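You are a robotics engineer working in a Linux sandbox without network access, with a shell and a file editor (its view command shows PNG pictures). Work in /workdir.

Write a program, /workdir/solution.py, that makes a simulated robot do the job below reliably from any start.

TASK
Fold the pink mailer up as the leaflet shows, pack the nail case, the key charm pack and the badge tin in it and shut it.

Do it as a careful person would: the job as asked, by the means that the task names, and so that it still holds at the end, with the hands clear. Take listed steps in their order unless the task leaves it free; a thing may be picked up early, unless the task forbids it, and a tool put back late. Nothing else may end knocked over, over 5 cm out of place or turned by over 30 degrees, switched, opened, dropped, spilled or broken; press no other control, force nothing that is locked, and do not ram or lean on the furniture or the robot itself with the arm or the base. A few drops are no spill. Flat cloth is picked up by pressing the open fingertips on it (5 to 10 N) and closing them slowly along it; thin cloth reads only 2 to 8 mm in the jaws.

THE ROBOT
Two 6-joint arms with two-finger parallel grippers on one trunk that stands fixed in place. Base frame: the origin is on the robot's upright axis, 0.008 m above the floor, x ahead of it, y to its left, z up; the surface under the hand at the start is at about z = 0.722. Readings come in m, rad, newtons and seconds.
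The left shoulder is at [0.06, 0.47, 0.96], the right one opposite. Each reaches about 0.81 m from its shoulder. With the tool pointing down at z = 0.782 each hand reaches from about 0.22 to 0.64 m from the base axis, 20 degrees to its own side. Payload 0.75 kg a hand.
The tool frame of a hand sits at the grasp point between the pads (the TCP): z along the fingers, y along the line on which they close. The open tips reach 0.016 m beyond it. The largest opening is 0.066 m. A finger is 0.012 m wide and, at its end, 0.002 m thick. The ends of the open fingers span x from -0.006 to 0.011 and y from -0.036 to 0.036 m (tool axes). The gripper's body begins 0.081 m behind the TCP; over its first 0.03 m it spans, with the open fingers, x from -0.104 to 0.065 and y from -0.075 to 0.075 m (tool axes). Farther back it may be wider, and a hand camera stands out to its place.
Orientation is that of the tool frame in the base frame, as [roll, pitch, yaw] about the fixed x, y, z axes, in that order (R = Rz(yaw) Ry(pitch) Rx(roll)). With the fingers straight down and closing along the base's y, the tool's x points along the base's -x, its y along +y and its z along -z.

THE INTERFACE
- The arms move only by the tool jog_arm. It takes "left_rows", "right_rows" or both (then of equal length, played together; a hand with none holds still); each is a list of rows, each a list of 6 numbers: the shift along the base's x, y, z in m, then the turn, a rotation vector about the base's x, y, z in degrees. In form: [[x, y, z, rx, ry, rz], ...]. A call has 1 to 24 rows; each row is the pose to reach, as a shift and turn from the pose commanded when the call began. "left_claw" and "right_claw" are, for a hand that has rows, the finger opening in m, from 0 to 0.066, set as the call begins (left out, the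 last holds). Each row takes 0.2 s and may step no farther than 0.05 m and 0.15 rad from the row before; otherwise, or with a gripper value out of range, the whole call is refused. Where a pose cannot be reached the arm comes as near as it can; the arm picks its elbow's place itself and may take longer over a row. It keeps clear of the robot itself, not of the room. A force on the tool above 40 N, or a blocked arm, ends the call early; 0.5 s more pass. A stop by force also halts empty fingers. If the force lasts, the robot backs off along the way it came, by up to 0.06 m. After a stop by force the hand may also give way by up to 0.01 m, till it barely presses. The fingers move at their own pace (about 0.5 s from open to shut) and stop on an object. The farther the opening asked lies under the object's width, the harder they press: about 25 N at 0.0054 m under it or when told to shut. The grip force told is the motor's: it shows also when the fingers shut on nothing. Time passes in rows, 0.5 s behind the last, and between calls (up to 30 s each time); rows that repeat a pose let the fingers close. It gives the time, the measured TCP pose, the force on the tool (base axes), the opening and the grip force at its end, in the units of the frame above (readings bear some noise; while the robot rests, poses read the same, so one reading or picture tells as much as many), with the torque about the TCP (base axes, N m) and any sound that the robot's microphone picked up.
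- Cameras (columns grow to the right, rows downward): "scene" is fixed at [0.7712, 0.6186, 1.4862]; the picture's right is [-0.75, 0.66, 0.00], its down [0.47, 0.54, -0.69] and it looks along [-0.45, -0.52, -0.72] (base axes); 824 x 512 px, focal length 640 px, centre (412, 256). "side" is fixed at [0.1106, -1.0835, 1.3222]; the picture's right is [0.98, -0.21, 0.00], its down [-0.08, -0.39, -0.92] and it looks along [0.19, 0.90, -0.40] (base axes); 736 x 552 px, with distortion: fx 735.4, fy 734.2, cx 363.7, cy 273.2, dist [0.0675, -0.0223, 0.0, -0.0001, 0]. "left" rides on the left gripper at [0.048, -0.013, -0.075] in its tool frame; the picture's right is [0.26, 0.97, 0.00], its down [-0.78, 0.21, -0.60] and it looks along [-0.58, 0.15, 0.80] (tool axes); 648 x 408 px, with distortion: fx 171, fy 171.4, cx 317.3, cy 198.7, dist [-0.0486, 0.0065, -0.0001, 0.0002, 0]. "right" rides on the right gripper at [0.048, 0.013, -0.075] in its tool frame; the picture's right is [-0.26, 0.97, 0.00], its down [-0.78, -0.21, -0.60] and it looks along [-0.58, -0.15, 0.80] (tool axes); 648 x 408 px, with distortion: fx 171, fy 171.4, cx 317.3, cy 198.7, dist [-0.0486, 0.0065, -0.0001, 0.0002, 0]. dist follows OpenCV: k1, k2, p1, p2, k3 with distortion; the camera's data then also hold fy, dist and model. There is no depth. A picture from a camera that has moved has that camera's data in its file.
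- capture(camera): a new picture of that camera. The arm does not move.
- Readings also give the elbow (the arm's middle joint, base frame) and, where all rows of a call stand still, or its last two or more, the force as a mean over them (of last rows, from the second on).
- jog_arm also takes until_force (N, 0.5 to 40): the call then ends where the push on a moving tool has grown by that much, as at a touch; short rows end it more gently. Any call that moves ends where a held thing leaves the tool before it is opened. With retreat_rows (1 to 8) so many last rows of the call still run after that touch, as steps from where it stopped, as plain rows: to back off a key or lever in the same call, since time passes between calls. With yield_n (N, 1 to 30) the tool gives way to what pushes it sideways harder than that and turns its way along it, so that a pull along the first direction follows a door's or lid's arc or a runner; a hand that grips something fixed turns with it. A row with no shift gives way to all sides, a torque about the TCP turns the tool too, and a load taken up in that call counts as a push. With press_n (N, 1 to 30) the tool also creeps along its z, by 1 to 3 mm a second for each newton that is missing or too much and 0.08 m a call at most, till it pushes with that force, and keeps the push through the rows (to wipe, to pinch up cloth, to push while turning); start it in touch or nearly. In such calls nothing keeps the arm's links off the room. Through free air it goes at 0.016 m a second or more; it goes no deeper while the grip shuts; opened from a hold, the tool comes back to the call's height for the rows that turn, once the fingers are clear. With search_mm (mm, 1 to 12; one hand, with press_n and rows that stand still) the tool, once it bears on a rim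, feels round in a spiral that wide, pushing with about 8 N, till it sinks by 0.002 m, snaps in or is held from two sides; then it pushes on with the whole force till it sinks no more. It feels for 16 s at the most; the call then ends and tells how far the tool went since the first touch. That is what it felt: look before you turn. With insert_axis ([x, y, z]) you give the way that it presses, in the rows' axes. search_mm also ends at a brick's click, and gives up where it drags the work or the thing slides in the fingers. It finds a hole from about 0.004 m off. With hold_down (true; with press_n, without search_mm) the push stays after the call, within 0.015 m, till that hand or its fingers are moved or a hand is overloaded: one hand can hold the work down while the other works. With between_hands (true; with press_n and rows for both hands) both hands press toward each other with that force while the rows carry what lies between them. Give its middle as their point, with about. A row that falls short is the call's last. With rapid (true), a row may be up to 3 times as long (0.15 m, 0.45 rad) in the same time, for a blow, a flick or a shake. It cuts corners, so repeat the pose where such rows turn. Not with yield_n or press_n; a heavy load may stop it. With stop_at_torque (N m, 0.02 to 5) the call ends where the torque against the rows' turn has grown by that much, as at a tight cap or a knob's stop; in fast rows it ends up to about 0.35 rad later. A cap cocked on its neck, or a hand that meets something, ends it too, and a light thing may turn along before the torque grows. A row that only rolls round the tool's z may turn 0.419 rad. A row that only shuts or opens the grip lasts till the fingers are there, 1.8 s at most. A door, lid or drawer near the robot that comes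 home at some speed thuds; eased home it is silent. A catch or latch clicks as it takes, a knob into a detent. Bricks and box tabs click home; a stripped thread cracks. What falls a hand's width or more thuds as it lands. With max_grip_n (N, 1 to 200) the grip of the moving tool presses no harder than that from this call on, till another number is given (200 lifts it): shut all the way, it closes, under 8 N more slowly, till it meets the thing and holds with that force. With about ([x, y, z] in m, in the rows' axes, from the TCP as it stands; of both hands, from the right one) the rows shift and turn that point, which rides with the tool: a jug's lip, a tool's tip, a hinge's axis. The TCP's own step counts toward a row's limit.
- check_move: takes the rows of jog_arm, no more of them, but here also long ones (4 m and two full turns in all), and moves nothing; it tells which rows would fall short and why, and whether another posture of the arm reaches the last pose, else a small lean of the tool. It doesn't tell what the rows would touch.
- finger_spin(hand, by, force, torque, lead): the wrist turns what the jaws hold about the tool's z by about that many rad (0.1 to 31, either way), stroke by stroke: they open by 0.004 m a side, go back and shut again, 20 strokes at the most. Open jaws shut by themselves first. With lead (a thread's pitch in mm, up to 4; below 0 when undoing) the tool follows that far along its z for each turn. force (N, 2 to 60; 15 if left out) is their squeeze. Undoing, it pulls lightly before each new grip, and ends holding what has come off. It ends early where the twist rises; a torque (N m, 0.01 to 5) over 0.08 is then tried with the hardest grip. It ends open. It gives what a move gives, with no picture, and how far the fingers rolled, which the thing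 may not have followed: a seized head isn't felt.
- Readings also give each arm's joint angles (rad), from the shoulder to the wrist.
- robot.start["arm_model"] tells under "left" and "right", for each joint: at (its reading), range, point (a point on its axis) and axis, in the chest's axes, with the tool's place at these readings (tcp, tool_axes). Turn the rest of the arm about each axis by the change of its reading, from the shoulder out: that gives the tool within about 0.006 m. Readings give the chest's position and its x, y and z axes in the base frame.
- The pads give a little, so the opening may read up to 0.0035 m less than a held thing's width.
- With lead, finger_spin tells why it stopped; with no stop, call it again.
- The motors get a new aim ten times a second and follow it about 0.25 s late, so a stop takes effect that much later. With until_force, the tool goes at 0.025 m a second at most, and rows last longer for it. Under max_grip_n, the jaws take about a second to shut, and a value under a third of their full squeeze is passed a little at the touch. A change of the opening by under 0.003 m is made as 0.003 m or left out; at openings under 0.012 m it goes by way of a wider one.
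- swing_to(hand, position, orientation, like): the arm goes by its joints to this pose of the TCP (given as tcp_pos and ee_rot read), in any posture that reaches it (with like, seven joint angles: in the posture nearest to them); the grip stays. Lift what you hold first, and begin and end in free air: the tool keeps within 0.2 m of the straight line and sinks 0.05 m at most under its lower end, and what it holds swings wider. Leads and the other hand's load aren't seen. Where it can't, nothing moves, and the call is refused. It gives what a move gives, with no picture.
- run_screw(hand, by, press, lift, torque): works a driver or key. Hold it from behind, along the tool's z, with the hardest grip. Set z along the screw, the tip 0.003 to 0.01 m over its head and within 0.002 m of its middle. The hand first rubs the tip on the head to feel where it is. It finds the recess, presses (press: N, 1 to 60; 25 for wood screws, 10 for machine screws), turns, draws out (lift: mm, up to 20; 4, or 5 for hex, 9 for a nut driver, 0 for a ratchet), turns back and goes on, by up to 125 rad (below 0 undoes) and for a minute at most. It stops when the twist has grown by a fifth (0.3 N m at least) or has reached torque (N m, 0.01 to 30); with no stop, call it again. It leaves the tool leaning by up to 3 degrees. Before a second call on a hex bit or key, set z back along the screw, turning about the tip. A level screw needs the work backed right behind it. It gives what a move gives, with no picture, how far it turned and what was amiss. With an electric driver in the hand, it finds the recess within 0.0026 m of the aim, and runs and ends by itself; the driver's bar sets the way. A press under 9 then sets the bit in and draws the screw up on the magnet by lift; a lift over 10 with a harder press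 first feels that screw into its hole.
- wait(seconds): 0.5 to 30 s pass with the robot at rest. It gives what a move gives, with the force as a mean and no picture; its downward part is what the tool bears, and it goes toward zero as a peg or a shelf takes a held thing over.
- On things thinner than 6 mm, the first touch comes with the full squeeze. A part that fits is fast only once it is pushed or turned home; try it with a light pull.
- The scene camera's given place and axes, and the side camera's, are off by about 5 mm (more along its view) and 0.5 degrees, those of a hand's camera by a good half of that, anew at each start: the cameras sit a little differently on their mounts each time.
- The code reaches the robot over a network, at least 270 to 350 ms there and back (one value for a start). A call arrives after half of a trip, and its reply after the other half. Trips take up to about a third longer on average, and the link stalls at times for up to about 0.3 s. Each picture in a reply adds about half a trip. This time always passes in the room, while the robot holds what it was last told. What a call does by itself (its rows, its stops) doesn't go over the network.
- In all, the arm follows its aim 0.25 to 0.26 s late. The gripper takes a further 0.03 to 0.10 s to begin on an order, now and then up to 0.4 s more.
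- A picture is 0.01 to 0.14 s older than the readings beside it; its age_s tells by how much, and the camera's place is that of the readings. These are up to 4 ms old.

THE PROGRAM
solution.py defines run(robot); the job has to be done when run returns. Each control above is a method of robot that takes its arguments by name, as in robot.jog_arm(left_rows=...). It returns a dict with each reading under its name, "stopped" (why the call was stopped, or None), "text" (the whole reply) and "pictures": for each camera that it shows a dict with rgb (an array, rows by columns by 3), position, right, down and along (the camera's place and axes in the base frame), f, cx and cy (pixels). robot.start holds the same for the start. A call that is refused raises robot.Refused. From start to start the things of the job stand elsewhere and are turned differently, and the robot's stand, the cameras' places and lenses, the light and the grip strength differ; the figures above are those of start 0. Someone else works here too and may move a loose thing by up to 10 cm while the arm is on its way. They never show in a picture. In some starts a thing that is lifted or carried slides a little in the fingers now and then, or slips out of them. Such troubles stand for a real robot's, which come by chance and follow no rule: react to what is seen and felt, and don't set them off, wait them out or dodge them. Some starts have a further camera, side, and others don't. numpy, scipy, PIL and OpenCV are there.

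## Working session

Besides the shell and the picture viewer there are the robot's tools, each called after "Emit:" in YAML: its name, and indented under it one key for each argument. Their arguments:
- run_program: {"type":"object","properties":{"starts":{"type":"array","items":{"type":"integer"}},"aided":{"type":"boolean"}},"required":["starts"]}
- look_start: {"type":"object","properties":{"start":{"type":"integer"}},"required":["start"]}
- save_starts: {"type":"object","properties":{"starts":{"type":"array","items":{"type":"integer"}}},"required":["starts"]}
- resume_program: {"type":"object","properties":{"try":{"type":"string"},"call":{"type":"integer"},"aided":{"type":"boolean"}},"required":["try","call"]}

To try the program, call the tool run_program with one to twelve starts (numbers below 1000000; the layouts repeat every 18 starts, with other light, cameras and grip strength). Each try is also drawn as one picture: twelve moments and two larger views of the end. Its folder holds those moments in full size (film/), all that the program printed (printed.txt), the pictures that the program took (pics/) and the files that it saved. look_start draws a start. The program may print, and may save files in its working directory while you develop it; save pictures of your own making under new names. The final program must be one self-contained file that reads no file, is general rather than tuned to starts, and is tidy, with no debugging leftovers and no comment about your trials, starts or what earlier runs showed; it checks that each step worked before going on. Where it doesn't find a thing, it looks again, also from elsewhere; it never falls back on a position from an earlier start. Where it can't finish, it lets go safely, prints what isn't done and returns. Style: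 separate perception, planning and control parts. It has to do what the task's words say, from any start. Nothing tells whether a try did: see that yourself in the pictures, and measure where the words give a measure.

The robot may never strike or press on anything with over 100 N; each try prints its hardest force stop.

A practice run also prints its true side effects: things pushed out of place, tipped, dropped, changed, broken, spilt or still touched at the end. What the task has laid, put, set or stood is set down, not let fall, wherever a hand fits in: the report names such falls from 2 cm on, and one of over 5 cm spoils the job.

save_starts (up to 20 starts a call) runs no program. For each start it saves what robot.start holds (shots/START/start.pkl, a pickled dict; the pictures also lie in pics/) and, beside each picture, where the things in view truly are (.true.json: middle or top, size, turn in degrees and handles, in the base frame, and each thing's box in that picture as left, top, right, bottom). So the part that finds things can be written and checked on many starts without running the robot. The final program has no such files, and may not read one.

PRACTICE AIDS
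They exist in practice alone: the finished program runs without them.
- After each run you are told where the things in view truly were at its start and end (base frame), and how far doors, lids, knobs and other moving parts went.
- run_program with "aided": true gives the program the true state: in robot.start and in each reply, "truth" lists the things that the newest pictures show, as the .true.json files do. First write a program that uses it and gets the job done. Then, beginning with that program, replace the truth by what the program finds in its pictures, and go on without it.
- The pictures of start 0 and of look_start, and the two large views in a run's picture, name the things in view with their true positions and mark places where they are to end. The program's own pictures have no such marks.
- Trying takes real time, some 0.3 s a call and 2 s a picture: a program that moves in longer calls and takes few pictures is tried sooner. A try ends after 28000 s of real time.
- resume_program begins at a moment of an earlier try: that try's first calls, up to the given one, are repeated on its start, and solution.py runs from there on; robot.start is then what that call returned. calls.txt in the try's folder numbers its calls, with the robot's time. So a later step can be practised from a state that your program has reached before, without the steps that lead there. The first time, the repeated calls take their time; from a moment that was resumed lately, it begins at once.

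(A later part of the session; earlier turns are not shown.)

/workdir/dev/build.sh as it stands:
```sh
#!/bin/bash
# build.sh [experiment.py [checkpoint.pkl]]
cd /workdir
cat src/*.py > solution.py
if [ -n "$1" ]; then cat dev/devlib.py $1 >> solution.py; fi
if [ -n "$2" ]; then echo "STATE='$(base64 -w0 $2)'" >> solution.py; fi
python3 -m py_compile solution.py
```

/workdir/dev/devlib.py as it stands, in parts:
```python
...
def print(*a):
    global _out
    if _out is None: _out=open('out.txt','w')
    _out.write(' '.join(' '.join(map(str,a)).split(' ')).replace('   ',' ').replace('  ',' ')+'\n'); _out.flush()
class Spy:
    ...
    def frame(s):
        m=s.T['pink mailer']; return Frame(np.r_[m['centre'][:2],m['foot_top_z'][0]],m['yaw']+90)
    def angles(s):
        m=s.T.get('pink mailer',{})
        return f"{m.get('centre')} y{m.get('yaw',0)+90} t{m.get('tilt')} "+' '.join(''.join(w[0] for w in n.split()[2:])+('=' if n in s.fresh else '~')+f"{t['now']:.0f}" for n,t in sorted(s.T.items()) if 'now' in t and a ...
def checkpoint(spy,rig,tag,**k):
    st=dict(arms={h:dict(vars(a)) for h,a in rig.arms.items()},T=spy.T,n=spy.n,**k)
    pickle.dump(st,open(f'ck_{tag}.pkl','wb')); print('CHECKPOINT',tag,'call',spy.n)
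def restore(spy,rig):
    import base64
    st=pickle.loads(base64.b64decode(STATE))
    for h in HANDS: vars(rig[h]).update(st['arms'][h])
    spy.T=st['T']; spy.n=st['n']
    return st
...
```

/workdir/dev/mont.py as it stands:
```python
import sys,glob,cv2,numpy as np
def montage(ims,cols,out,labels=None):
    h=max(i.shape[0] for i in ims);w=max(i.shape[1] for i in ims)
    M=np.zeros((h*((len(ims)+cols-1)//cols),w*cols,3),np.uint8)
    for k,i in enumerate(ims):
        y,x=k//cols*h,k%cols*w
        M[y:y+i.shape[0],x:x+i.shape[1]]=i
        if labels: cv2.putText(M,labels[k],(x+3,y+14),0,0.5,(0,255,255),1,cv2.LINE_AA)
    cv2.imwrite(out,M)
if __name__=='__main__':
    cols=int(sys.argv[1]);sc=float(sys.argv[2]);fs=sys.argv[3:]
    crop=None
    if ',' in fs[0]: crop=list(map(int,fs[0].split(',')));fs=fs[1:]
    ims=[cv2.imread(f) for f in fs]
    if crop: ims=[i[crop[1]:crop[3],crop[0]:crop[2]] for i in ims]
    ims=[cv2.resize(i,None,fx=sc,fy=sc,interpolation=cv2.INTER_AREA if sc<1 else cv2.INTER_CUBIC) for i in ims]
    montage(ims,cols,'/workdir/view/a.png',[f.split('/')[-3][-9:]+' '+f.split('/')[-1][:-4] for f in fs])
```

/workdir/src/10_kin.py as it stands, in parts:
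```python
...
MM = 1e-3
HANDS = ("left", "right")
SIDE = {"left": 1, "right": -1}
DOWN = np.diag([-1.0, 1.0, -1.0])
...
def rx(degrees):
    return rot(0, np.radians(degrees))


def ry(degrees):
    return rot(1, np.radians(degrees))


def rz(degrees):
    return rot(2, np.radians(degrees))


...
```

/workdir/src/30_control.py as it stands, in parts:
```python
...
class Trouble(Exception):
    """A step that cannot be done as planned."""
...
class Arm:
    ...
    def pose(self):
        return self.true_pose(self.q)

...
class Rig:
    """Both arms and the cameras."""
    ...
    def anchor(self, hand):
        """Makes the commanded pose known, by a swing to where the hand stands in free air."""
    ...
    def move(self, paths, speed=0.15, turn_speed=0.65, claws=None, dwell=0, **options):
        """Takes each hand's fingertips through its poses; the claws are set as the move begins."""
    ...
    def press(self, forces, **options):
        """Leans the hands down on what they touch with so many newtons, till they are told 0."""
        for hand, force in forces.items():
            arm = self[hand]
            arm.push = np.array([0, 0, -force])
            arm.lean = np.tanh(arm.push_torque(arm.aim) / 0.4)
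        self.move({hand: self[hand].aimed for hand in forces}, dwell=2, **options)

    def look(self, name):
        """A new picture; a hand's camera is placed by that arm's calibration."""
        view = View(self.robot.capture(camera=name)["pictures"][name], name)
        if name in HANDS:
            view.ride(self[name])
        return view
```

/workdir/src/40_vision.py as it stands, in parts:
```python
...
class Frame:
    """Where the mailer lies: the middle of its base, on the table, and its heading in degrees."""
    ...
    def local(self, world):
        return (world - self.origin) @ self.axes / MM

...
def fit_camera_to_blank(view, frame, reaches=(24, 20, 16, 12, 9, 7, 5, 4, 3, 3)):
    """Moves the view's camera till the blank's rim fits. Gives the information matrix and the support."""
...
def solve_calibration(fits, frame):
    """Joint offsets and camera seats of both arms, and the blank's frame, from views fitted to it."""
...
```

```bash
cd /workdir && ls view pics | head -30; cat dev/geo.py; ls runs; ls runs/011_start11/film | head -3; pip list 2>/dev/null | head -40
```

```text
pics:

view:
a.png
leaf.png
m0.png
m1.png
ortho.png
r.png
import json,glob,pickle,numpy as np,cv2
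def truth(s):
    T={}
    for f in glob.glob(f'/workdir/shots/{s}/pics/*.true.json'):
        for t in json.load(open(f))['things']: T[t['name']]=t
    return T
def start(s): return pickle.load(open(f'/workdir/shots/{s}/start.pkl','rb'))
def project(c,P):
    d=P-np.array(c['position'])
    x=d@np.array(c['right']);y=d@np.array(c['down']);z=d@np.array(c['along'])
    x=x/z;y=y/z
    if c.get('dist') is not None:
        k1,k2,p1,p2,k3=c['dist'];r=x*x+y*y
        g=1+k1*r+k2*r*r+k3*r**3
        x,y=x*g+2*p1*x*y+p2*(r+2*x*x),y*g+p1*(r+2*y*y)+2*p2*x*y
    return np.stack([c['f']*x+c['cx'],c.get('fy',c['f'])*y+c['cy']],-1)
def rect(c,ctr,a,z,res=0.0005,u=(-0.16,0.32),v=(-0.26,0.26)):
    U,V=np.meshgrid(np.arange(u[1],u[0],-res),np.arange(v[1],v[0],-res),indexing='ij')
    P=np.stack([ctr[0]+U*np.cos(a)-V*np.sin(a),ctr[1]+U*np.sin(a)+V*np.cos(a),U*0+z],-1)
    m=project(c,P).astype(np.float32)
    return cv2.remap(c['rgb'],m[...,0]-.5,m[...,1]-.5,cv2.INTER_CUBIC)
LOC={'right wall top':(0,-165),'right outer wall':(0,-130),'right inner wall':(0,-199.2),'right front ear':(-89.2,-121.3),'right back ear':(89.2,-121.3),'left lid wing':(180.3,110.4),'right lid wing':(180.3,-110.4),'lid':(179.7,0),'left back ear':(89.2,121.3),'left front ear':(-89.2,121.3),'back wall':(90.5,0),'front wall':(-90.4,0),'left outer wall':(0,130),'left wall top':(0,165),'left inner wall':(0,199.2),'tuck flap':(264.8,0)}
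def flatpose(T):
    A=[(0,0)];B=[T['pink mailer']['centre'][:2]]
    for n,p in LOC.items():
        if 'pink mailer '+n in T: A.append(p);B.append(T['pink mailer '+n]['centre'][:2])
    A=np.array(A)/1000;B=np.array(B)
    a=A@[1,1j];b=B@[1,1j]
    r=np.sum((b-b.mean())*np.conj(a-a.mean()));r/=abs(r)
    c=b.mean()-r*a.mean()
    return np.array([c.real,c.imag,np.mean(T['pink mailer']['foot_top_z'])]),np.angle(r)
002_start0
003_start3
003_start8
004_start6
005_start11
006_start1
006_start3
006_start9
007_start11
008_start11
009_start11
010_start11
011_start11
00_57s.png
01_64s.png
02_70s.png
```

View /workdir/shots/11/pics/000_side.png

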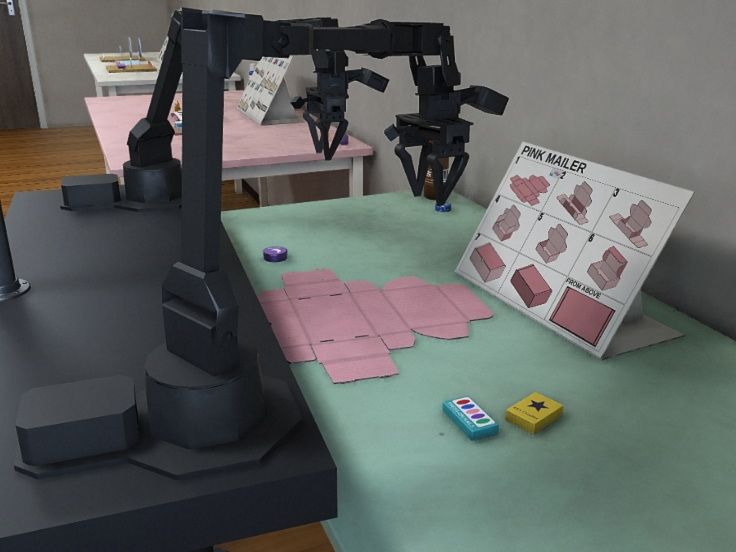

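View /workdir/view/leaf.png

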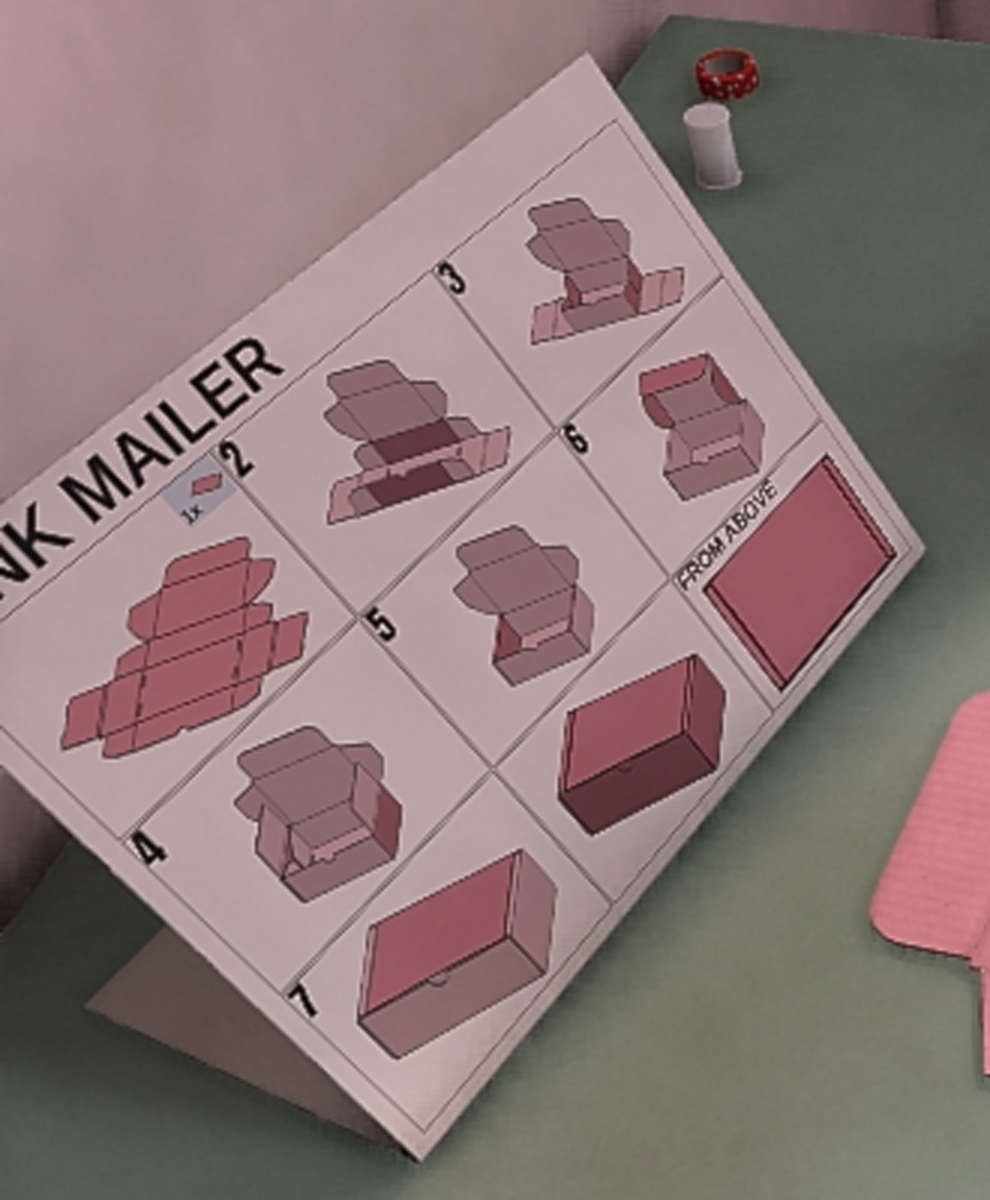

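```bash
cd /workdir && python3 -c "
import pkgutil
print([m.name for m in pkgutil.iter_modules() if 'site-packages' in str(m.module_finder) or 'dist-packages' in str(m.module_finder)])"; which gcc g++ cc clang; python3 --version; python3 dev/mont.py 2 1 runs/011_start11/c0{34,38,42,52}_right.png
```

```text
['OpenGL', 'PIL', 'absl', 'etils', 'fsspec', 'glfw', 'importlib_resources', 'mujoco', 'numpy', 'scipy', 'typing_extensions', 'zipp']
Python 3.13.15which: no gcc in (/usr/local/sbin:/usr/local/bin:/usr/sbin:/usr/bin:/sbin:/bin)
which: no g++ in (/usr/local/sbin:/usr/local/bin:/usr/sbin:/usr/bin:/sbin:/bin)
which: no cc in (/usr/local/sbin:/usr/local/bin:/usr/sbin:/usr/bin:/sbin:/bin)
which: no clang in (/usr/local/sbin:/usr/local/bin:/usr/sbin:/usr/bin:/sbin:/bin)
```

View /workdir/view/a.png

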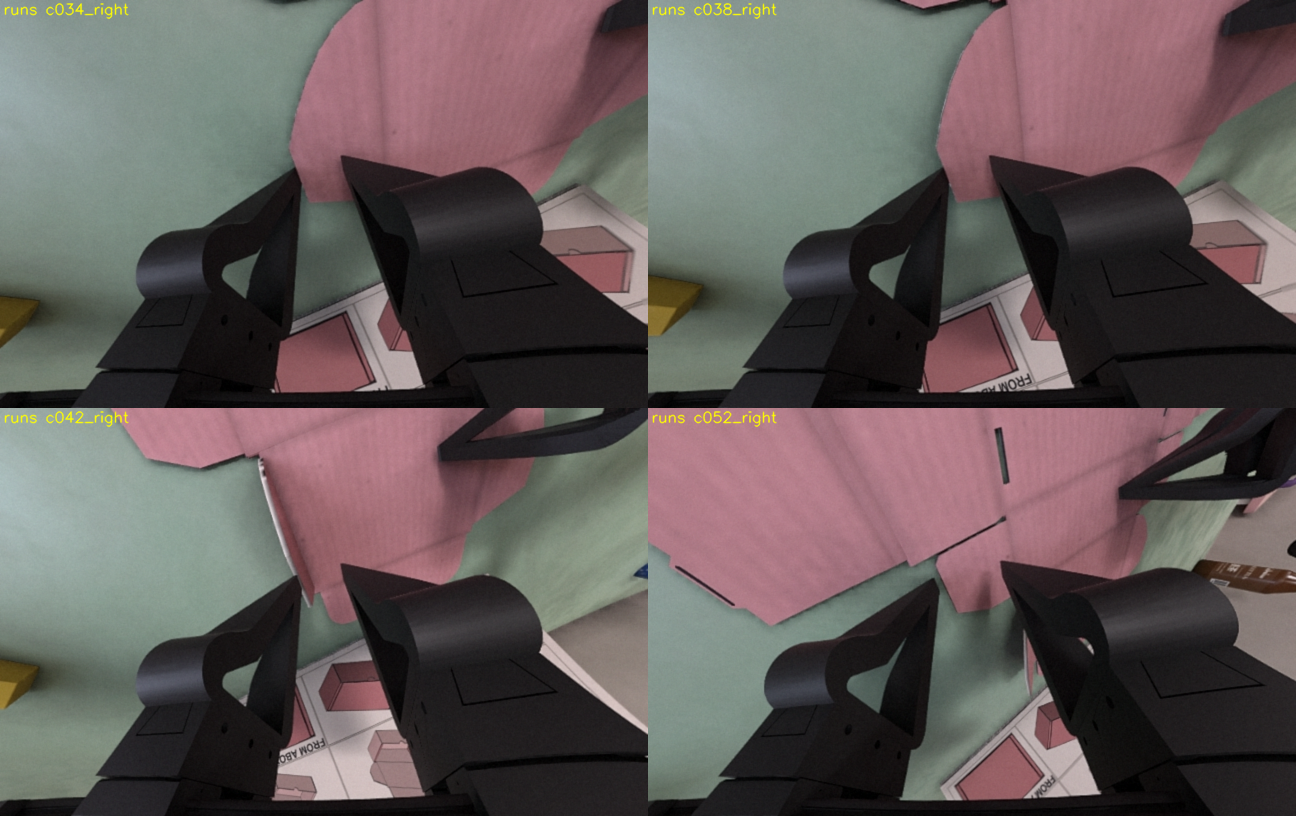

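```bash
cd /workdir && cat > dev/e7.py <<'EOF'
def main(spy):
    rig=Rig(spy); st=restore(spy,rig); F=Frame(*st['F'])
    def RP(u,v,z,R,op):
        p,RR=F.pose((u,v,z),R); return (p+RR[:,1]*op/2,RR)
    def show(t):
        p,R=rig['right'].pose; w=rig['right'].width
        print(spy.n,t,'R',F.local(p-R[:,1]*w/2),f'w{w*1000:.1f}',rig.reply['right_finger_force'],rig['right'].force,spy.angles())
    RL=rx(-35)@ry(-15)@DOWN
    c0=np.array(spy.T['pink mailer']['centre']); o0=F.origin.copy()
    c,s=lambda a:np.cos(np.radians(a)),lambda a:np.sin(np.radians(a))
    for name,u,vh,L,tilt,hu in (('ear',85,95,54.5,5,85),('side',0,165,64,5,0)):
      try:
        F.origin=o0+np.array(spy.T['pink mailer']['centre'])-c0
        RR=rx(tilt)@DOWN; e=-vh-L
        rig.move({'left':[F.pose((hu,60,40),RL),F.pose((hu,60,12),RL)],'right':[RP(u,e-4,100,RR,.066),RP(u,e-4,7,RR,.066)]},claws={'left':0,'right':.066})
        rig.move({'left':F.pose((hu,60,4),RL),'right':RP(u,e-4,0,RR,.066)},0.02)
        rig.press({'left':8,'right':2}); rig.look('right'); show(name); rig['right'].push*=0
        p,R=rig['right'].pose; z=F.local(p-R[:,1]*.033)[2]
        rig.move({},claws={'right':0},dwell=8,max_grip_n=2); show('loaded')
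        op=rig['right'].width
        for a in (5,10,20,30,45,60):
            rig.move({'right':RP(u,-vh-L*c(a),z+L*s(a),RR,op)},0.03); show(a)
        rig.look('right')
        rig.move({'right':RP(u,-vh-L-15,L*s(a),RR,op)},0.05,claws={'right':.066},max_grip_n=200); show('rel')
        RR=rx(35)@DOWN
        def arc(a,r=42): return F.pose((u,-vh-r*c(a)-3*s(a),1.5+r*s(a)-3*c(a)),rx(np.interp(a,(20,90,130),(50,35,10)))@DOWN)
        rig.move({'right':[F.pose((u,e-50,60),rx(40)@DOWN),F.pose((u,e-20,10),rx(50)@DOWN),arc(12)]},claws={'right':0}); show('under')
        lo=12
        for top in (80,105,130,155):
            rig.move({'right':[arc(a) for a in np.linspace(lo,top,8)]},0.08); show(f'push{top}')
            if top==130: rig.look('right')
            lo=top/2-12
            rig.move({'right':[arc(a) for a in np.linspace(top,lo,8)]},0.08); show('  rel')
        rig.look('right')
      except Trouble as ex: print(ex)
      rig['left'].push*=0;rig.move({'left':F.pose((hu,60,40),RL),'right':F.pose((u,-vh-L-10,140),RR)})
EOF
dev/build.sh dev/e7.py runs/007_start11/ck_cal.pkl; python3 -c "
import mujoco; print(mujoco.__version__)"; MUJOCO_GL=osmesa python3 -c "
import mujoco
m=mujoco.MjModel.from_xml_string('<mujoco><worldbody><geom size=\"1\"/></worldbody></mujoco>');r=mujoco.Renderer(m);print('ok')" 2>&1 | tail -1
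```

```text
3.10.0
AttributeError: 'NoneType' object has no attribute 'glGetError'
```

Emit:
resume_program:
  try: "007_start11"
  call: 29
  aided: true

```text
start 11: the program ran to its end; ended at 161 s after 50 calls; force stops 0; side effects: none; picture: runs/012_start11/film.png
truly, at the start (base frame, m): pink mailer middle [0.329, -0.038, 0.727], turned -92.0 degrees; nail case middle [0.423, -0.422, 0.734], turned -85.0 degrees; pink mailer inside top [0.333, -0.038, 0.728], turned -92.0 degrees; key charm pack middle [0.515, -0.44, 0.734], turned -65.0 degrees; badge tin middle [0.293, 0.294, 0.734], turned 176.0 degrees; pink mailer left outer wall middle [0.334, 0.092, 0.727], turned to -0.0 degrees (shut 90.0, open 0.0); pink mailer left wall top middle [0.335, 0.127, 0.727], turned to 0.0 degrees (shut 90.0, open 0.0); pink mailer left back ear middle [0.423, 0.08, 0.727], turned to 0.0 degrees (shut 90.0, open 0.0); pink mailer left front ear middle [0.245, 0.087, 0.727], turned to -0.0 degrees (shut 90.0, open 0.0); pink mailer left inner wall middle [0.336, 0.161, 0.727], turned to 0.0 degrees (shut 90.0, open 0.0); pink mailer back wall middle [0.42, -0.041, 0.727], turned to -0.0 degrees (shut 90.0, open 0.0); pink mailer right inner wall middle [0.323, -0.237, 0.727], turned to 0.0 degrees (shut 90.0, open 0.0); pink mailer front wall middle [0.239, -0.034, 0.727], turned to 0.0 degrees (shut 90.0, open 0.0); pink mailer right wall top middle [0.324, -0.202, 0.727], turned to 0.0 degrees (shut 90.0, open 0.0); pink mailer right back ear middle [0.414, -0.162, 0.727], turned to 0.0 degrees (shut 90.0, open 0.0); pink mailer left lid wing middle [0.513, 0.066, 0.727], turned to 0.0 degrees (shut 90.0, open 0.0)
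truly, at the end (base frame, m): pink mailer middle [0.329, -0.036, 0.727], turned -92.0 degrees; nail case middle [0.423, -0.422, 0.734], turned -85.0 degrees; pink mailer inside top [0.333, -0.036, 0.728], turned -92.0 degrees; key charm pack middle [0.515, -0.44, 0.734], turned -65.0 degrees; badge tin middle [0.293, 0.294, 0.734], turned 176.0 degrees; pink mailer left outer wall middle [0.333, 0.094, 0.727], turned to 0.0 degrees (shut 90.0, open 0.0); pink mailer left wall top middle [0.334, 0.129, 0.727], turned to -0.0 degrees (shut 90.0, open 0.0); pink mailer left front ear middle [0.244, 0.088, 0.727], turned to 0.0 degrees (shut 90.0, open 0.0); pink mailer left back ear middle [0.422, 0.082, 0.727], turned to 0.0 degrees (shut 90.0, open 0.0); pink mailer front wall middle [0.239, -0.033, 0.727], turned to 0.0 degrees (shut 90.0, open 0.0); pink mailer back wall middle [0.42, -0.039, 0.727], turned to -0.0 degrees (shut 90.0, open 0.0); pink mailer left inner wall middle [0.335, 0.163, 0.727], turned to -0.0 degrees (shut 90.0, open 0.0); pink mailer right inner wall middle [0.323, -0.235, 0.727], turned to 0.0 degrees (shut 90.0, open 0.0); pink mailer right wall top middle [0.324, -0.201, 0.727], turned to 0.0 degrees (shut 90.0, open 0.0); pink mailer left lid wing middle [0.513, 0.069, 0.727], turned to 0.0 degrees (shut 90.0, open 0.0); pink mailer right outer wall middle [0.325, -0.166, 0.727], turned to 0.0 degrees (shut 90.0, open 0.0)
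truly, parts that move: pink mailer left outer wall turns from 90 (shut) to 0 (open) degrees: -0 at the start, -0 to -0 on the way, 0 at the end; pink mailer left wall top turns from 90 (shut) to 0 (open) degrees: 0 at the start, 0 to 0 on the way, -0 at the end; pink mailer left back ear turns from 90 (shut) to 0 (open) degrees: 0 at the start, 0 to 0 on the way, 0 at the end; pink mailer left front ear turns from 90 (shut) to 0 (open) degrees: -0 at the start, -0 to -0 on the way, 0 at the end; pink mailer left inner wall turns from 90 (shut) to 0 (open) degrees: 0 at the start, 0 to 0 on the way, -0 at the end; pink mailer back wall turns from 90 (shut) to 0 (open) degrees: -0 at the start, -0 to -0 on the way, -0 at the end; pink mailer right inner wall turns from 90 (shut) to 0 (open) degrees: 0 at the start, 0 to 0 on the way, 0 at the end; pink mailer front wall turns from 90 (shut) to 0 (open) degrees: 0 at the start, 0 to 0 on the way, 0 at the end
```

```bash
cd /workdir && cat $(ls -d runs/*/ | tail -1)out.txt
```

```text
33 ear R [ 84.2 -154. -0.2] w65.9 0.0 [-0.8 -0.1 6.6] [0.329, -0.037, 0.727] y-2.0 t0 
34 loaded R [ 84.7 -149.3 0.1] w49.3 1.9 [-2.9 -3.6 5.1] [0.329, -0.037, 0.727] y-2.0 t0 
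35 5 R [ 84.1 -143.  5.3] w33.0 0.0 [14.4 11.1 -9.2] [0.329, -0.037, 0.727] y-2.0 t0 
36 10 R [ 84.1 -135.4 9.4] w17.9 0.0 [-3.1 -2. -9.1] [0.329, -0.037, 0.727] y-2.0 t0 
37 20 R [ 85. -122.5 20.3] w0.0 0.1 [-3.3 -2.5 -8.7] [0.329, -0.037, 0.727] y-2.0 t0 
38 30 R [ 84.9 -118.2 28.3] w0.0 0.1 [-2.4 -3.2 -8.7] [0.329, -0.037, 0.727] y-2.0 t0 
39 45 R [ 84.8 -110.3 40.4] w0.0 0.0 [-2.2 -1.2 -8.5] [0.329, -0.037, 0.727] y-2.0 t0 
40 60 R [ 84.7 -98.2 50.3] w0.0 0.1 [-14.4 -11.3 2.3] [0.329, -0.037, 0.727] y-2.0 t0 
42 rel R [ 85. -172.7 46.1] w65.9 0.1 [14.3 10.7 -6.2] [0.329, -0.037, 0.727] y-2.0 t0 
43 under R [ 84.7 -137.2 8.7] w0.0 24.9 [-10.5 -4.5 7.9] [0.329, -0.037, 0.727] y-2.0 t0 
44 push80 R [ 84. -105.3 40.5] w0.0 24.7 [-2.4 -2. -7.5] [0.329, -0.037, 0.727] y-2.0 t0 
45 rel R [ 85.6 -133.5 20.2] w0.0 25.4 [4.1 3.2 3.7] [0.329, -0.037, 0.727] y-2.0 t0 
46 push105 R [ 84. -86.6 43.6] w0.0 24.9 [-13.6 -8.3 5. ] [0.329, -0.037, 0.727] y-2.0 t0 
47 rel R [ 85.8 -128.8 27.6] w0.0 24.8 [3.2 2.2 4.8] [0.329, -0.037, 0.727] y-2.0 t0 
48 push130 R [ 83.8 -69.3 37.7] w0.0 25.0 [-13.1 -10.8 3.9] [0.329, -0.037, 0.727] y-2.0 t0 
50 rel R [ 85.4 -122.2 34.5] w0.0 24.8 [3.3 2.6 4.5] [0.329, -0.037, 0.727] y-2.0 t0 
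51 push155 R [ 85.9 -58. 23.5] w0.0 24.9 [-11.3 -10.9 3.8] [0.329, -0.037, 0.727] y-2.0 t0 
52 rel R [ 85.6 -114.7 39.2] w0.0 24.9 [2.7 3. 4.7] [0.329, -0.037, 0.727] y-2.0 t0 
58 side R [ 0.2 -232.3 0.2] w65.9 0.0 [0.5 1.8 5.2] [0.329, -0.037, 0.727] y-2.0 t0 
59 loaded R [ -0.1 -228.9 0.2] w54.7 1.2 [3.4 1. 4.9] [0.329, -0.036, 0.727] y-2.0 t0 
60 5 R [ -0.7 -220.5 6.5] w35.5 0.1 [ 8.5 6.1 -8. ] [0.329, -0.036, 0.727] y-2.0 t0 
61 10 R [ -1.1 -210.9 11.9] w17.6 0.1 [ -2.6 -3.3 -11.4] [0.329, -0.036, 0.727] y-2.0 t0 
62 20 R [ -0.9 -197.5 23.2] w0.0 0.4 [ -2.5 -2.7 -10.9] [0.329, -0.036, 0.727] y-2.0 t0 
63 30 R [ -0.7 -193.1 34.3] w0.0 0.2 [ -1.5 -3.1 -10.7] [0.329, -0.036, 0.727] y-2.0 t0 
64 45 R [ -0.9 -183. 46.6] w0.0 0.4 [ -2. -2.3 -10. ] [0.329, -0.036, 0.727] y-2.0 t0 
65 60 R [ -0. -170.7 58. ] w0.0 0.4 [-2.5 -2.2 -9.6] [0.329, -0.036, 0.727] y-2.0 t0 
67 rel R [ -0.6 -249.2 54.7] w65.9 0.1 [11.2 8.4 -7.3] [0.329, -0.036, 0.727] y-2.0 t0 
68 under R [ -0.1 -206.6 8.5] w0.0 25.0 [-7.4 -2.6 8.5] [0.329, -0.036, 0.727] y-2.0 t0 
69 push80 R [ 0.1 -175.1 41.3] w0.0 25.0 [-2. -1.2 -9. ] [0.329, -0.036, 0.727] y-2.0 t0 
70 rel R [ -0.1 -203.2 19.4] w0.0 25.0 [-3.7 0.4 7.8] [0.329, -0.036, 0.727] y-2.0 t0 
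71 push105 R [ -0.4 -157.8 42.4] w0.0 25.0 [-1.9 -1.3 -7.8] [0.329, -0.036, 0.727] y-2.0 t0 
72 rel R [ -0.2 -198.2 27.6] w0.0 24.6 [4.9 2.7 5.4] [0.329, -0.036, 0.727] y-2.0 t0 
73 push130 R [ 0.5 -141.1 35.6] w0.0 25.3 [-8.9 -9.3 4.1] [0.329, -0.036, 0.727] y-2.0 t0 
75 rel R [ 0.1 -192. 34.3] w0.0 25.2 [4.9 3.1 5.8] [0.329, -0.036, 0.727] y-2.0 t0 
76 push155 R [ -0.2 -128.5 24. ] w0.0 25.0 [-7.8 -9.6 5.5] [0.329, -0.036, 0.727] y-2.0 t0 
77 rel R [ -0.4 -185.1 38.2] w0.0 25.4 [4.3 3.6 5.9] [0.329, -0.036, 0.727] y-2.0 t0 
```

```bash
cd /workdir && cat > dev/e7.py <<'EOF'
def main(spy):
    rig=Rig(spy); st=restore(spy,rig); F=Frame(*st['F'])
    def RP(u,v,z,R,op):
        p,RR=F.pose((u,v,z),R); return (p+RR[:,1]*op/2,RR)
    def show(t):
        p,R=rig['right'].pose; w=rig['right'].width
        print(spy.n,t,F.local(p-R[:,1]*w/2),f'w{w*1000:.1f}',rig.reply['right_finger_force'],rig['right'].force,spy.angles())
    RL=rx(-35)@ry(-15)@DOWN
    c0=np.array(spy.T['pink mailer']['centre']); o0=F.origin.copy()
    c,s=lambda a:np.cos(np.radians(a)),lambda a:np.sin(np.radians(a))
    for name,u,vh,L,tilt,hu in (('right back ear',85,95,54.5,12,85),('right inner wall',0,165,64,12,0)):
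      try:
        F.origin=o0+np.array(spy.T['pink mailer']['centre'])-c0
        RR=rx(tilt)@DOWN; e=-vh-L
        rig.move({'left':[F.pose((hu,60,40),RL),F.pose((hu,60,12),RL)],'right':[RP(u,e-3,100,RR,.04),RP(u,e-3,7,RR,.04)]},claws={'left':0,'right':.04})
        rig.move({'left':F.pose((hu,60,4),RL),'right':RP(u,e-3,0,RR,.04)},0.02)
        rig.press({'left':12,'right':2}); rig.look('right'); show(name); rig['right'].push*=0
        op=.026
        rig.move({},claws={'right':op},dwell=2); show('loaded')
        for a in (3,6,10,15,20,30,45,60):
            rig.move({'right':RP(u,-vh-(L-5)*c(a),(L-5)*s(a),RR,op)},0.03); show(a)
            if a>9 and spy.T['pink mailer '+name]['now']<1: raise Trouble('lost')
        rig.look('right')
        rig.move({'right':RP(u,-vh-L-15,L*s(a),RR,op)},0.05,claws={'right':.066}); show('rel')
        RR=rx(35)@DOWN
        def arc(a,r=42): return F.pose((u,-vh-r*c(a)-3*s(a),1.5+r*s(a)-3*c(a)),rx(np.interp(a,(20,90,130),(50,35,10)))@DOWN)
        rig.move({'right':[F.pose((u,e-50,60),rx(40)@DOWN),F.pose((u,e-20,8),rx(50)@DOWN),arc(10)]},claws={'right':0}); show('under')
        lo=12
        for top in (80,105,130,155):
            rig.move({'right':[arc(a) for a in np.linspace(lo,top,8)]},0.08); show(f'push{top}')
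            if spy.T['pink mailer '+name]['now']<1: raise Trouble('lost')
            if top==130: rig.look('right')
            lo=top/2-15
            rig.move({'right':[arc(a) for a in np.linspace(top,lo,8)]},0.08); show('  rel')
        rig.look('right')
      except Trouble as ex: print(ex)
      rig['left'].push*=0;rig.move({'left':F.pose((hu,60,40),RL),'right':F.pose((u,-vh-L-10,140),RR)})
EOF
dev/build.sh dev/e7.py runs/007_start11/ck_cal.pkl; cat > dev/o <<'EOF'
#!/bin/bash
cd /workdir; n=$(ls runs | tail -1 | cut -c1-3); for d in runs/${n}_*; do echo "== $d"; cat $d/out.txt | cut -c1-${1:-220}; done
EOF
chmod +x dev/o
```

```text
(no output)
```

Emit:
resume_program:
  try: "007_start11"
  call: 29
  aided: true

```text
start 11: the program ran to its end; ended at 124 s after 36 calls; force stops 0; side effects: none; picture: runs/013_start11/film.png
truly, at the start (base frame, m): pink mailer middle [0.329, -0.038, 0.727], turned -92.0 degrees; nail case middle [0.423, -0.422, 0.734], turned -85.0 degrees; pink mailer inside top [0.333, -0.038, 0.728], turned -92.0 degrees; key charm pack middle [0.515, -0.44, 0.734], turned -65.0 degrees; badge tin middle [0.293, 0.294, 0.734], turned 176.0 degrees; pink mailer left outer wall middle [0.334, 0.092, 0.727], turned to -0.0 degrees (shut 90.0, open 0.0); pink mailer left wall top middle [0.335, 0.127, 0.727], turned to 0.0 degrees (shut 90.0, open 0.0); pink mailer left back ear middle [0.423, 0.08, 0.727], turned to 0.0 degrees (shut 90.0, open 0.0); pink mailer left front ear middle [0.245, 0.087, 0.727], turned to -0.0 degrees (shut 90.0, open 0.0); pink mailer left inner wall middle [0.336, 0.161, 0.727], turned to 0.0 degrees (shut 90.0, open 0.0); pink mailer back wall middle [0.42, -0.041, 0.727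], turned to -0.0 degrees (shut 90.0, open 0.0); pink mailer right inner wall middle [0.323, -0.237, 0.727], turned to 0.0 degrees (shut 90.0, open 0.0); pink mailer front wall middle [0.239, -0.034, 0.727], turned to 0.0 degrees (shut 90.0, open 0.0); pink mailer right wall top middle [0.324, -0.202, 0.727], turned to 0.0 degrees (shut 90.0, open 0.0); pink mailer right back ear middle [0.414, -0.162, 0.727], turned to 0.0 degrees (shut 90.0, open 0.0); pink mailer left lid wing middle [0.513, 0.066, 0.727], turned to 0.0 degrees (shut 90.0, open 0.0)
truly, at the end (base frame, m): pink mailer middle [0.331, -0.035, 0.727], turned -91.0 degrees; nail case middle [0.423, -0.422, 0.734], turned -85.0 degrees; pink mailer inside top [0.335, -0.035, 0.728], turned -91.0 degrees; key charm pack middle [0.515, -0.44, 0.734], turned -65.0 degrees; badge tin middle [0.293, 0.294, 0.734], turned 176.0 degrees; pink mailer left outer wall middle [0.333, 0.095, 0.727], turned to 0.0 degrees (shut 90.0, open 0.0); pink mailer left wall top middle [0.334, 0.13, 0.727], turned to -0.0 degrees (shut 90.0, open 0.0); pink mailer left back ear middle [0.422, 0.085, 0.727], turned to 0.0 degrees (shut 90.0, open 0.0); pink mailer left front ear middle [0.244, 0.088, 0.727], turned to 0.0 degrees (shut 90.0, open 0.0); pink mailer back wall middle [0.421, -0.037, 0.727], turned to -0.0 degrees (shut 90.0, open 0.0); pink mailer front wall middle [0.24, -0.033, 0.727], turned to 0.0 degrees (shut 90.0, open 0.0); pink mailer left inner wall middle [0.334, 0.164, 0.727], turned to -0.0 degrees (shut 90.0, open 0.0); pink mailer right inner wall middle [0.327, -0.234, 0.728], turned to 1.1 degrees (shut 90.0, open 0.0); pink mailer right wall top middle [0.328, -0.2, 0.727], turned to 1.2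 degrees (shut 90.0, open 0.0); pink mailer left lid wing middle [0.513, 0.072, 0.727], turned to 0.0 degrees (shut 90.0, open 0.0); pink mailer right back ear middle [0.418, -0.136, 0.753], turned to 79.1 degrees (shut 90.0, open 0.0)
truly, parts that move: pink mailer left outer wall turns from 90 (shut) to 0 (open) degrees: -0 at the start, -0 to -0 on the way, 0 at the end; pink mailer left wall top turns from 90 (shut) to 0 (open) degrees: 0 at the start, 0 to 0 on the way, -0 at the end; pink mailer left back ear turns from 90 (shut) to 0 (open) degrees: 0 at the start, 0 to 0 on the way, 0 at the end; pink mailer left front ear turns from 90 (shut) to 0 (open) degrees: -0 at the start, -0 to -0 on the way, 0 at the end; pink mailer left inner wall turns from 90 (shut) to 0 (open) degrees: 0 at the start, 0 to 0 on the way, -0 at the end; pink mailer back wall turns from 90 (shut) to 0 (open) degrees: -0 at the start, -0 to -0 on the way, -0 at the end; pink mailer right inner wall turns from 90 (shut) to 0 (open) degrees: 0 at the start, 0 to 1.1 on the way, 1.1 at the end; pink mailer front wall turns from 90 (shut) to 0 (open) degrees: 0 at the start, 0 to 0 on the way, 0 at the end
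```

```bash
/workdir/dev/o
```

```text
== runs/013_start11
33 right back ear [ 82.2 -153.3 0. ] w40.0 0.6 [ 1.6 0.5 13.7] [0.329, -0.037, 0.727] y-2.0 t0 
34 loaded [ 83.4 -149.7 0.3] w26.2 0.3 [-5.4 -5.7 7.7] [0.329, -0.037, 0.727] y-2.0 t0 
35 3 [ 83.5 -149.6 0.6] w26.6 1.3 [-9.1 -8.7 -1.4] [0.329, -0.037, 0.727] y-2.0 t0 
36 6 [ 84.4 -149.5 2.1] w26.6 1.3 [-1.4 -4.9 -8. ] [0.33, -0.038, 0.727] y-2.0 t0 rbe=2
37 10 [ 85.1 -149.1 4.4] w26.9 2.2 [-0.3 -3.3 -9.9] [0.33, -0.038, 0.727] y-1.0 t0 rbe=4
38 15 [ 85.2 -148.5 9.3] w26.6 1.6 [-1.3 -5.1 -9.6] [0.33, -0.038, 0.727] y-1.0 t0 rbe=9
39 20 [ 85.2 -148.2 12.3] w26.9 1.9 [ -3. -6.6 -10. ] [0.33, -0.038, 0.727] y-1.0 t0 rbe=12
40 30 [ 85.1 -145.1 21.7] w26.9 2.1 [-5.3 -7.2 -8.6] [0.33, -0.038, 0.727] y-1.0 t0 rbe=23
41 45 [ 86.4 -137.4 34.6] w27.2 3.0 [ -5.2 -10.2 -4. ] [0.331, -0.038, 0.727] y-1.0 t0 rbe=39
42 60 [ 86.8 -123.3 47.9] w26.9 1.9 [-4.6 -8.4 -0.6] [0.331, -0.038, 0.727] y-1.0 t0 rbe=59
44 rel [ 83.9 -183.6 41.8] w65.6 0.1 [13.7 9.5 -5.8] [0.331, -0.038, 0.727] y-1.0 t0 rbe=28
45 under [ 83.7 -138.2 7.6] w0.0 25.4 [-10.2 -3.6 7.4] [0.331, -0.038, 0.727] y-1.0 t0 rbe=28
46 push80 [ 84.8 -106.9 40. ] w0.0 24.9 [-2.6 -2.9 -8.3] [0.331, -0.038, 0.727] y-1.0 t0 rbe=76
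47 rel [ 85.6 -133.5 18. ] w0.0 24.8 [2.3 1.6 4.9] [0.331, -0.038, 0.727] y-1.0 t0 rbe=38
48 push105 [ 84.6 -87.6 44.1] w0.0 25.0 [-13. -8.9 5.1] [0.331, -0.038, 0.727] y-1.0 t0 rbe=102
49 rel [ 85.7 -129.7 26. ] w0.0 24.4 [3.8 1.3 4.6] [0.331, -0.038, 0.727] y-1.0 t0 rbe=52
50 push130 [ 85.9 -71.4 36.7] w0.0 25.4 [-13. -13.3 3.3] [0.331, -0.038, 0.727] y-1.0 t0 rbe=126
52 rel [ 85.6 -123.8 32.5] w0.0 24.6 [3.2 2.1 4.7] [0.331, -0.038, 0.727] y-1.0 t0 rbe=67
53 push155 [ 85.9 -57.1 24.4] w0.0 25.1 [-10.9 -11.4 5. ] [0.331, -0.038, 0.727] y-1.0 t0 rbe=151
54 rel [ 85.7 -116.7 38.2] w0.0 25.3 [3. 1.4 5.1] [0.331, -0.038, 0.727] y-1.0 t0 rbe=79
60 right inner wall [ 0.4 -231.3 -0.2] w40.0 0.1 [ 1.2 0.1 10.5] [0.33, -0.038, 0.727] y-1.0 t0 rbe~79
61 loaded [ 0.5 -228.6 -0.1] w26.9 2.0 [ 0.2 -4. 5.5] [0.33, -0.037, 0.727] y-1.0 t0 rbe~79
62 3 [ 0.2 -228.2 0.1] w26.9 2.7 [ -2.5 -8.5 -10.3] [0.33, -0.037, 0.727] y-1.0 t0 rbe~79
63 6 [ 0.4 -228.3 2.4] w27.2 3.1 [ 1.2 -6.7 -10.5] [0.33, -0.037, 0.727] y-1.0 t0 rbe~79 row=1
64 10 [ 0.2 -228.1 6. ] w27.2 3.2 [ 1.2 -6.7 -10.1] [0.33, -0.037, 0.727] y-1.0 t0 rbe~79 row=2 rwt=1
lost
```

```bash
cd /workdir
cat >> dev/devlib.py <<'EOF'
CAL=[((60,40,130),(0,0,0)),((130,110,100),(-35,-10,0)),((40,60,100),(-45,0,40)),((60,160,120),(0,20,70)),((60,30,120),(-20,-15,-50)),((80,200,90),(10,-10,30))]
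def devcal(spy,rig):
    F=spy.frame()
    for h in HANDS: rig.anchor(h)
    park={h:(np.array([0.33,SIDE[h]*0.36,0.98]),DOWN) for h in HANDS}
    rig.move(park,0.22)
    fits=[]
    for h,s in SIDE.items():
        for (u,v,z),(a,b,c) in CAL:
            try: rig.move({h:(F.origin+np.array([u,v*s,z])*MM,rx(a*s)@ry(b)@rz(c*s)@DOWN)},0.22,dwell=2)
            except Trouble as e: print(e); continue
            view=rig.look(h); H,n=fit_camera_to_blank(view,F); fits.append((view,H))
        rig.move({h:park[h]},0.22)
    x,F2,err=solve_calibration(fits,F)
    for h,c in zip(HANDS,x): rig[h].offset,rig[h].mount=c
    print('cal',err)
    checkpoint(spy,rig,'cal',F=(F2.origin,F2.heading))
    return F2
EOF
cat > dev/e8.py <<'EOF'
def main(spy):
    rig=Rig(spy); F=devcal(spy,rig)
    def RP(u,v,z,R,op):
        p,RR=F.pose((u,v,z),R); return (p+RR[:,1]*op/2,RR)
    res=[]
    def show(t): res.append(f"{t}:{spy.T['pink mailer right back ear']['now']:.0f}")
    RL=rx(-35)@ry(-15)@DOWN
    c,s=lambda a:np.cos(np.radians(a)),lambda a:np.sin(np.radians(a))
    u,vh,L,tilt,hu=85,95,54.5,12,85
    try:
        RR=rx(tilt)@DOWN; e=-vh-L
        rig.move({'left':[F.pose((hu,70,40),RL),F.pose((hu,70,12),RL)],'right':[RP(u,e-3,100,RR,.04),RP(u,e-3,7,RR,.04)]},claws={'left':0,'right':.04})
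        rig.move({'left':F.pose((hu,70,4),RL),'right':RP(u,e-3,0,RR,.04)},0.02)
        rig.press({'left':12,'right':2}); rig.look('right'); rig['right'].push*=0
        op=.026
        rig.move({},claws={'right':op},dwell=2)
        def st(a): return RP(u,-vh-(L-5)*c(a),(L-5)*s(a),RR,op)
        rig.move({'right':[st(a) for a in (0,3,6,10)]},0.01); show('10')
        rig.move({'right':[st(a) for a in (20,30,45,60)]},0.03); show('60')
        rig.move({'right':RP(u,-vh-L-15,L*s(60),RR,op)},0.05,claws={'right':.066}); show('rel')
        def arc(a,r=42,o=3): return F.pose((u,-vh-r*c(a)-o*s(a),1.5+r*s(a)-o*c(a)),rx(np.interp(a,(20,90,130),(50,35,15)))@DOWN)
        rig.move({'right':[F.pose((u,e-50,60),rx(40)@DOWN),F.pose((u,e-20,8),rx(50)@DOWN),arc(10)]},claws={'right':0})
        lo=12
        for top,hold in ((100,0),(100,0),(100,30),(150,0),(170,0),(178,0)):
            rig.move({'right':[arc(a) for a in np.linspace(lo,top,8)]},0.08); show(f' push{top}')
            if top>160: res.append(str(rig['right'].force))
            if hold: spy.wait(seconds=hold)
            lo=top/2-25
            rig.move({'right':[arc(a) for a in np.linspace(top,lo,8)]},0.08); show('rel')
        R=rx(0)@DOWN
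        def back(a,r=42):
            p,RR=F.pose((u,-vh-r*c(a)+1.5*s(a),1.5+r*s(a)+1.5*c(a)),R); return (p-RR[:,1]*.033,RR)
        rig.move({'right':[F.pose((u,-130,80),R),F.pose((u,-95,80),R),back(130)]},claws={'right':.066})
        hi=130
        for low in (60,30,5):
            rig.move({'right':[back(a) for a in np.linspace(hi,low,8)]},0.08); show(f' back{low}')
            rig.move({'right':[back(a) for a in np.linspace(low,hi,8)]},0.08); show('rel')
    except Trouble as ex: print(ex)
    print(*res)
EOF
dev/build.sh dev/e8.py
```

```text
(no output)
```

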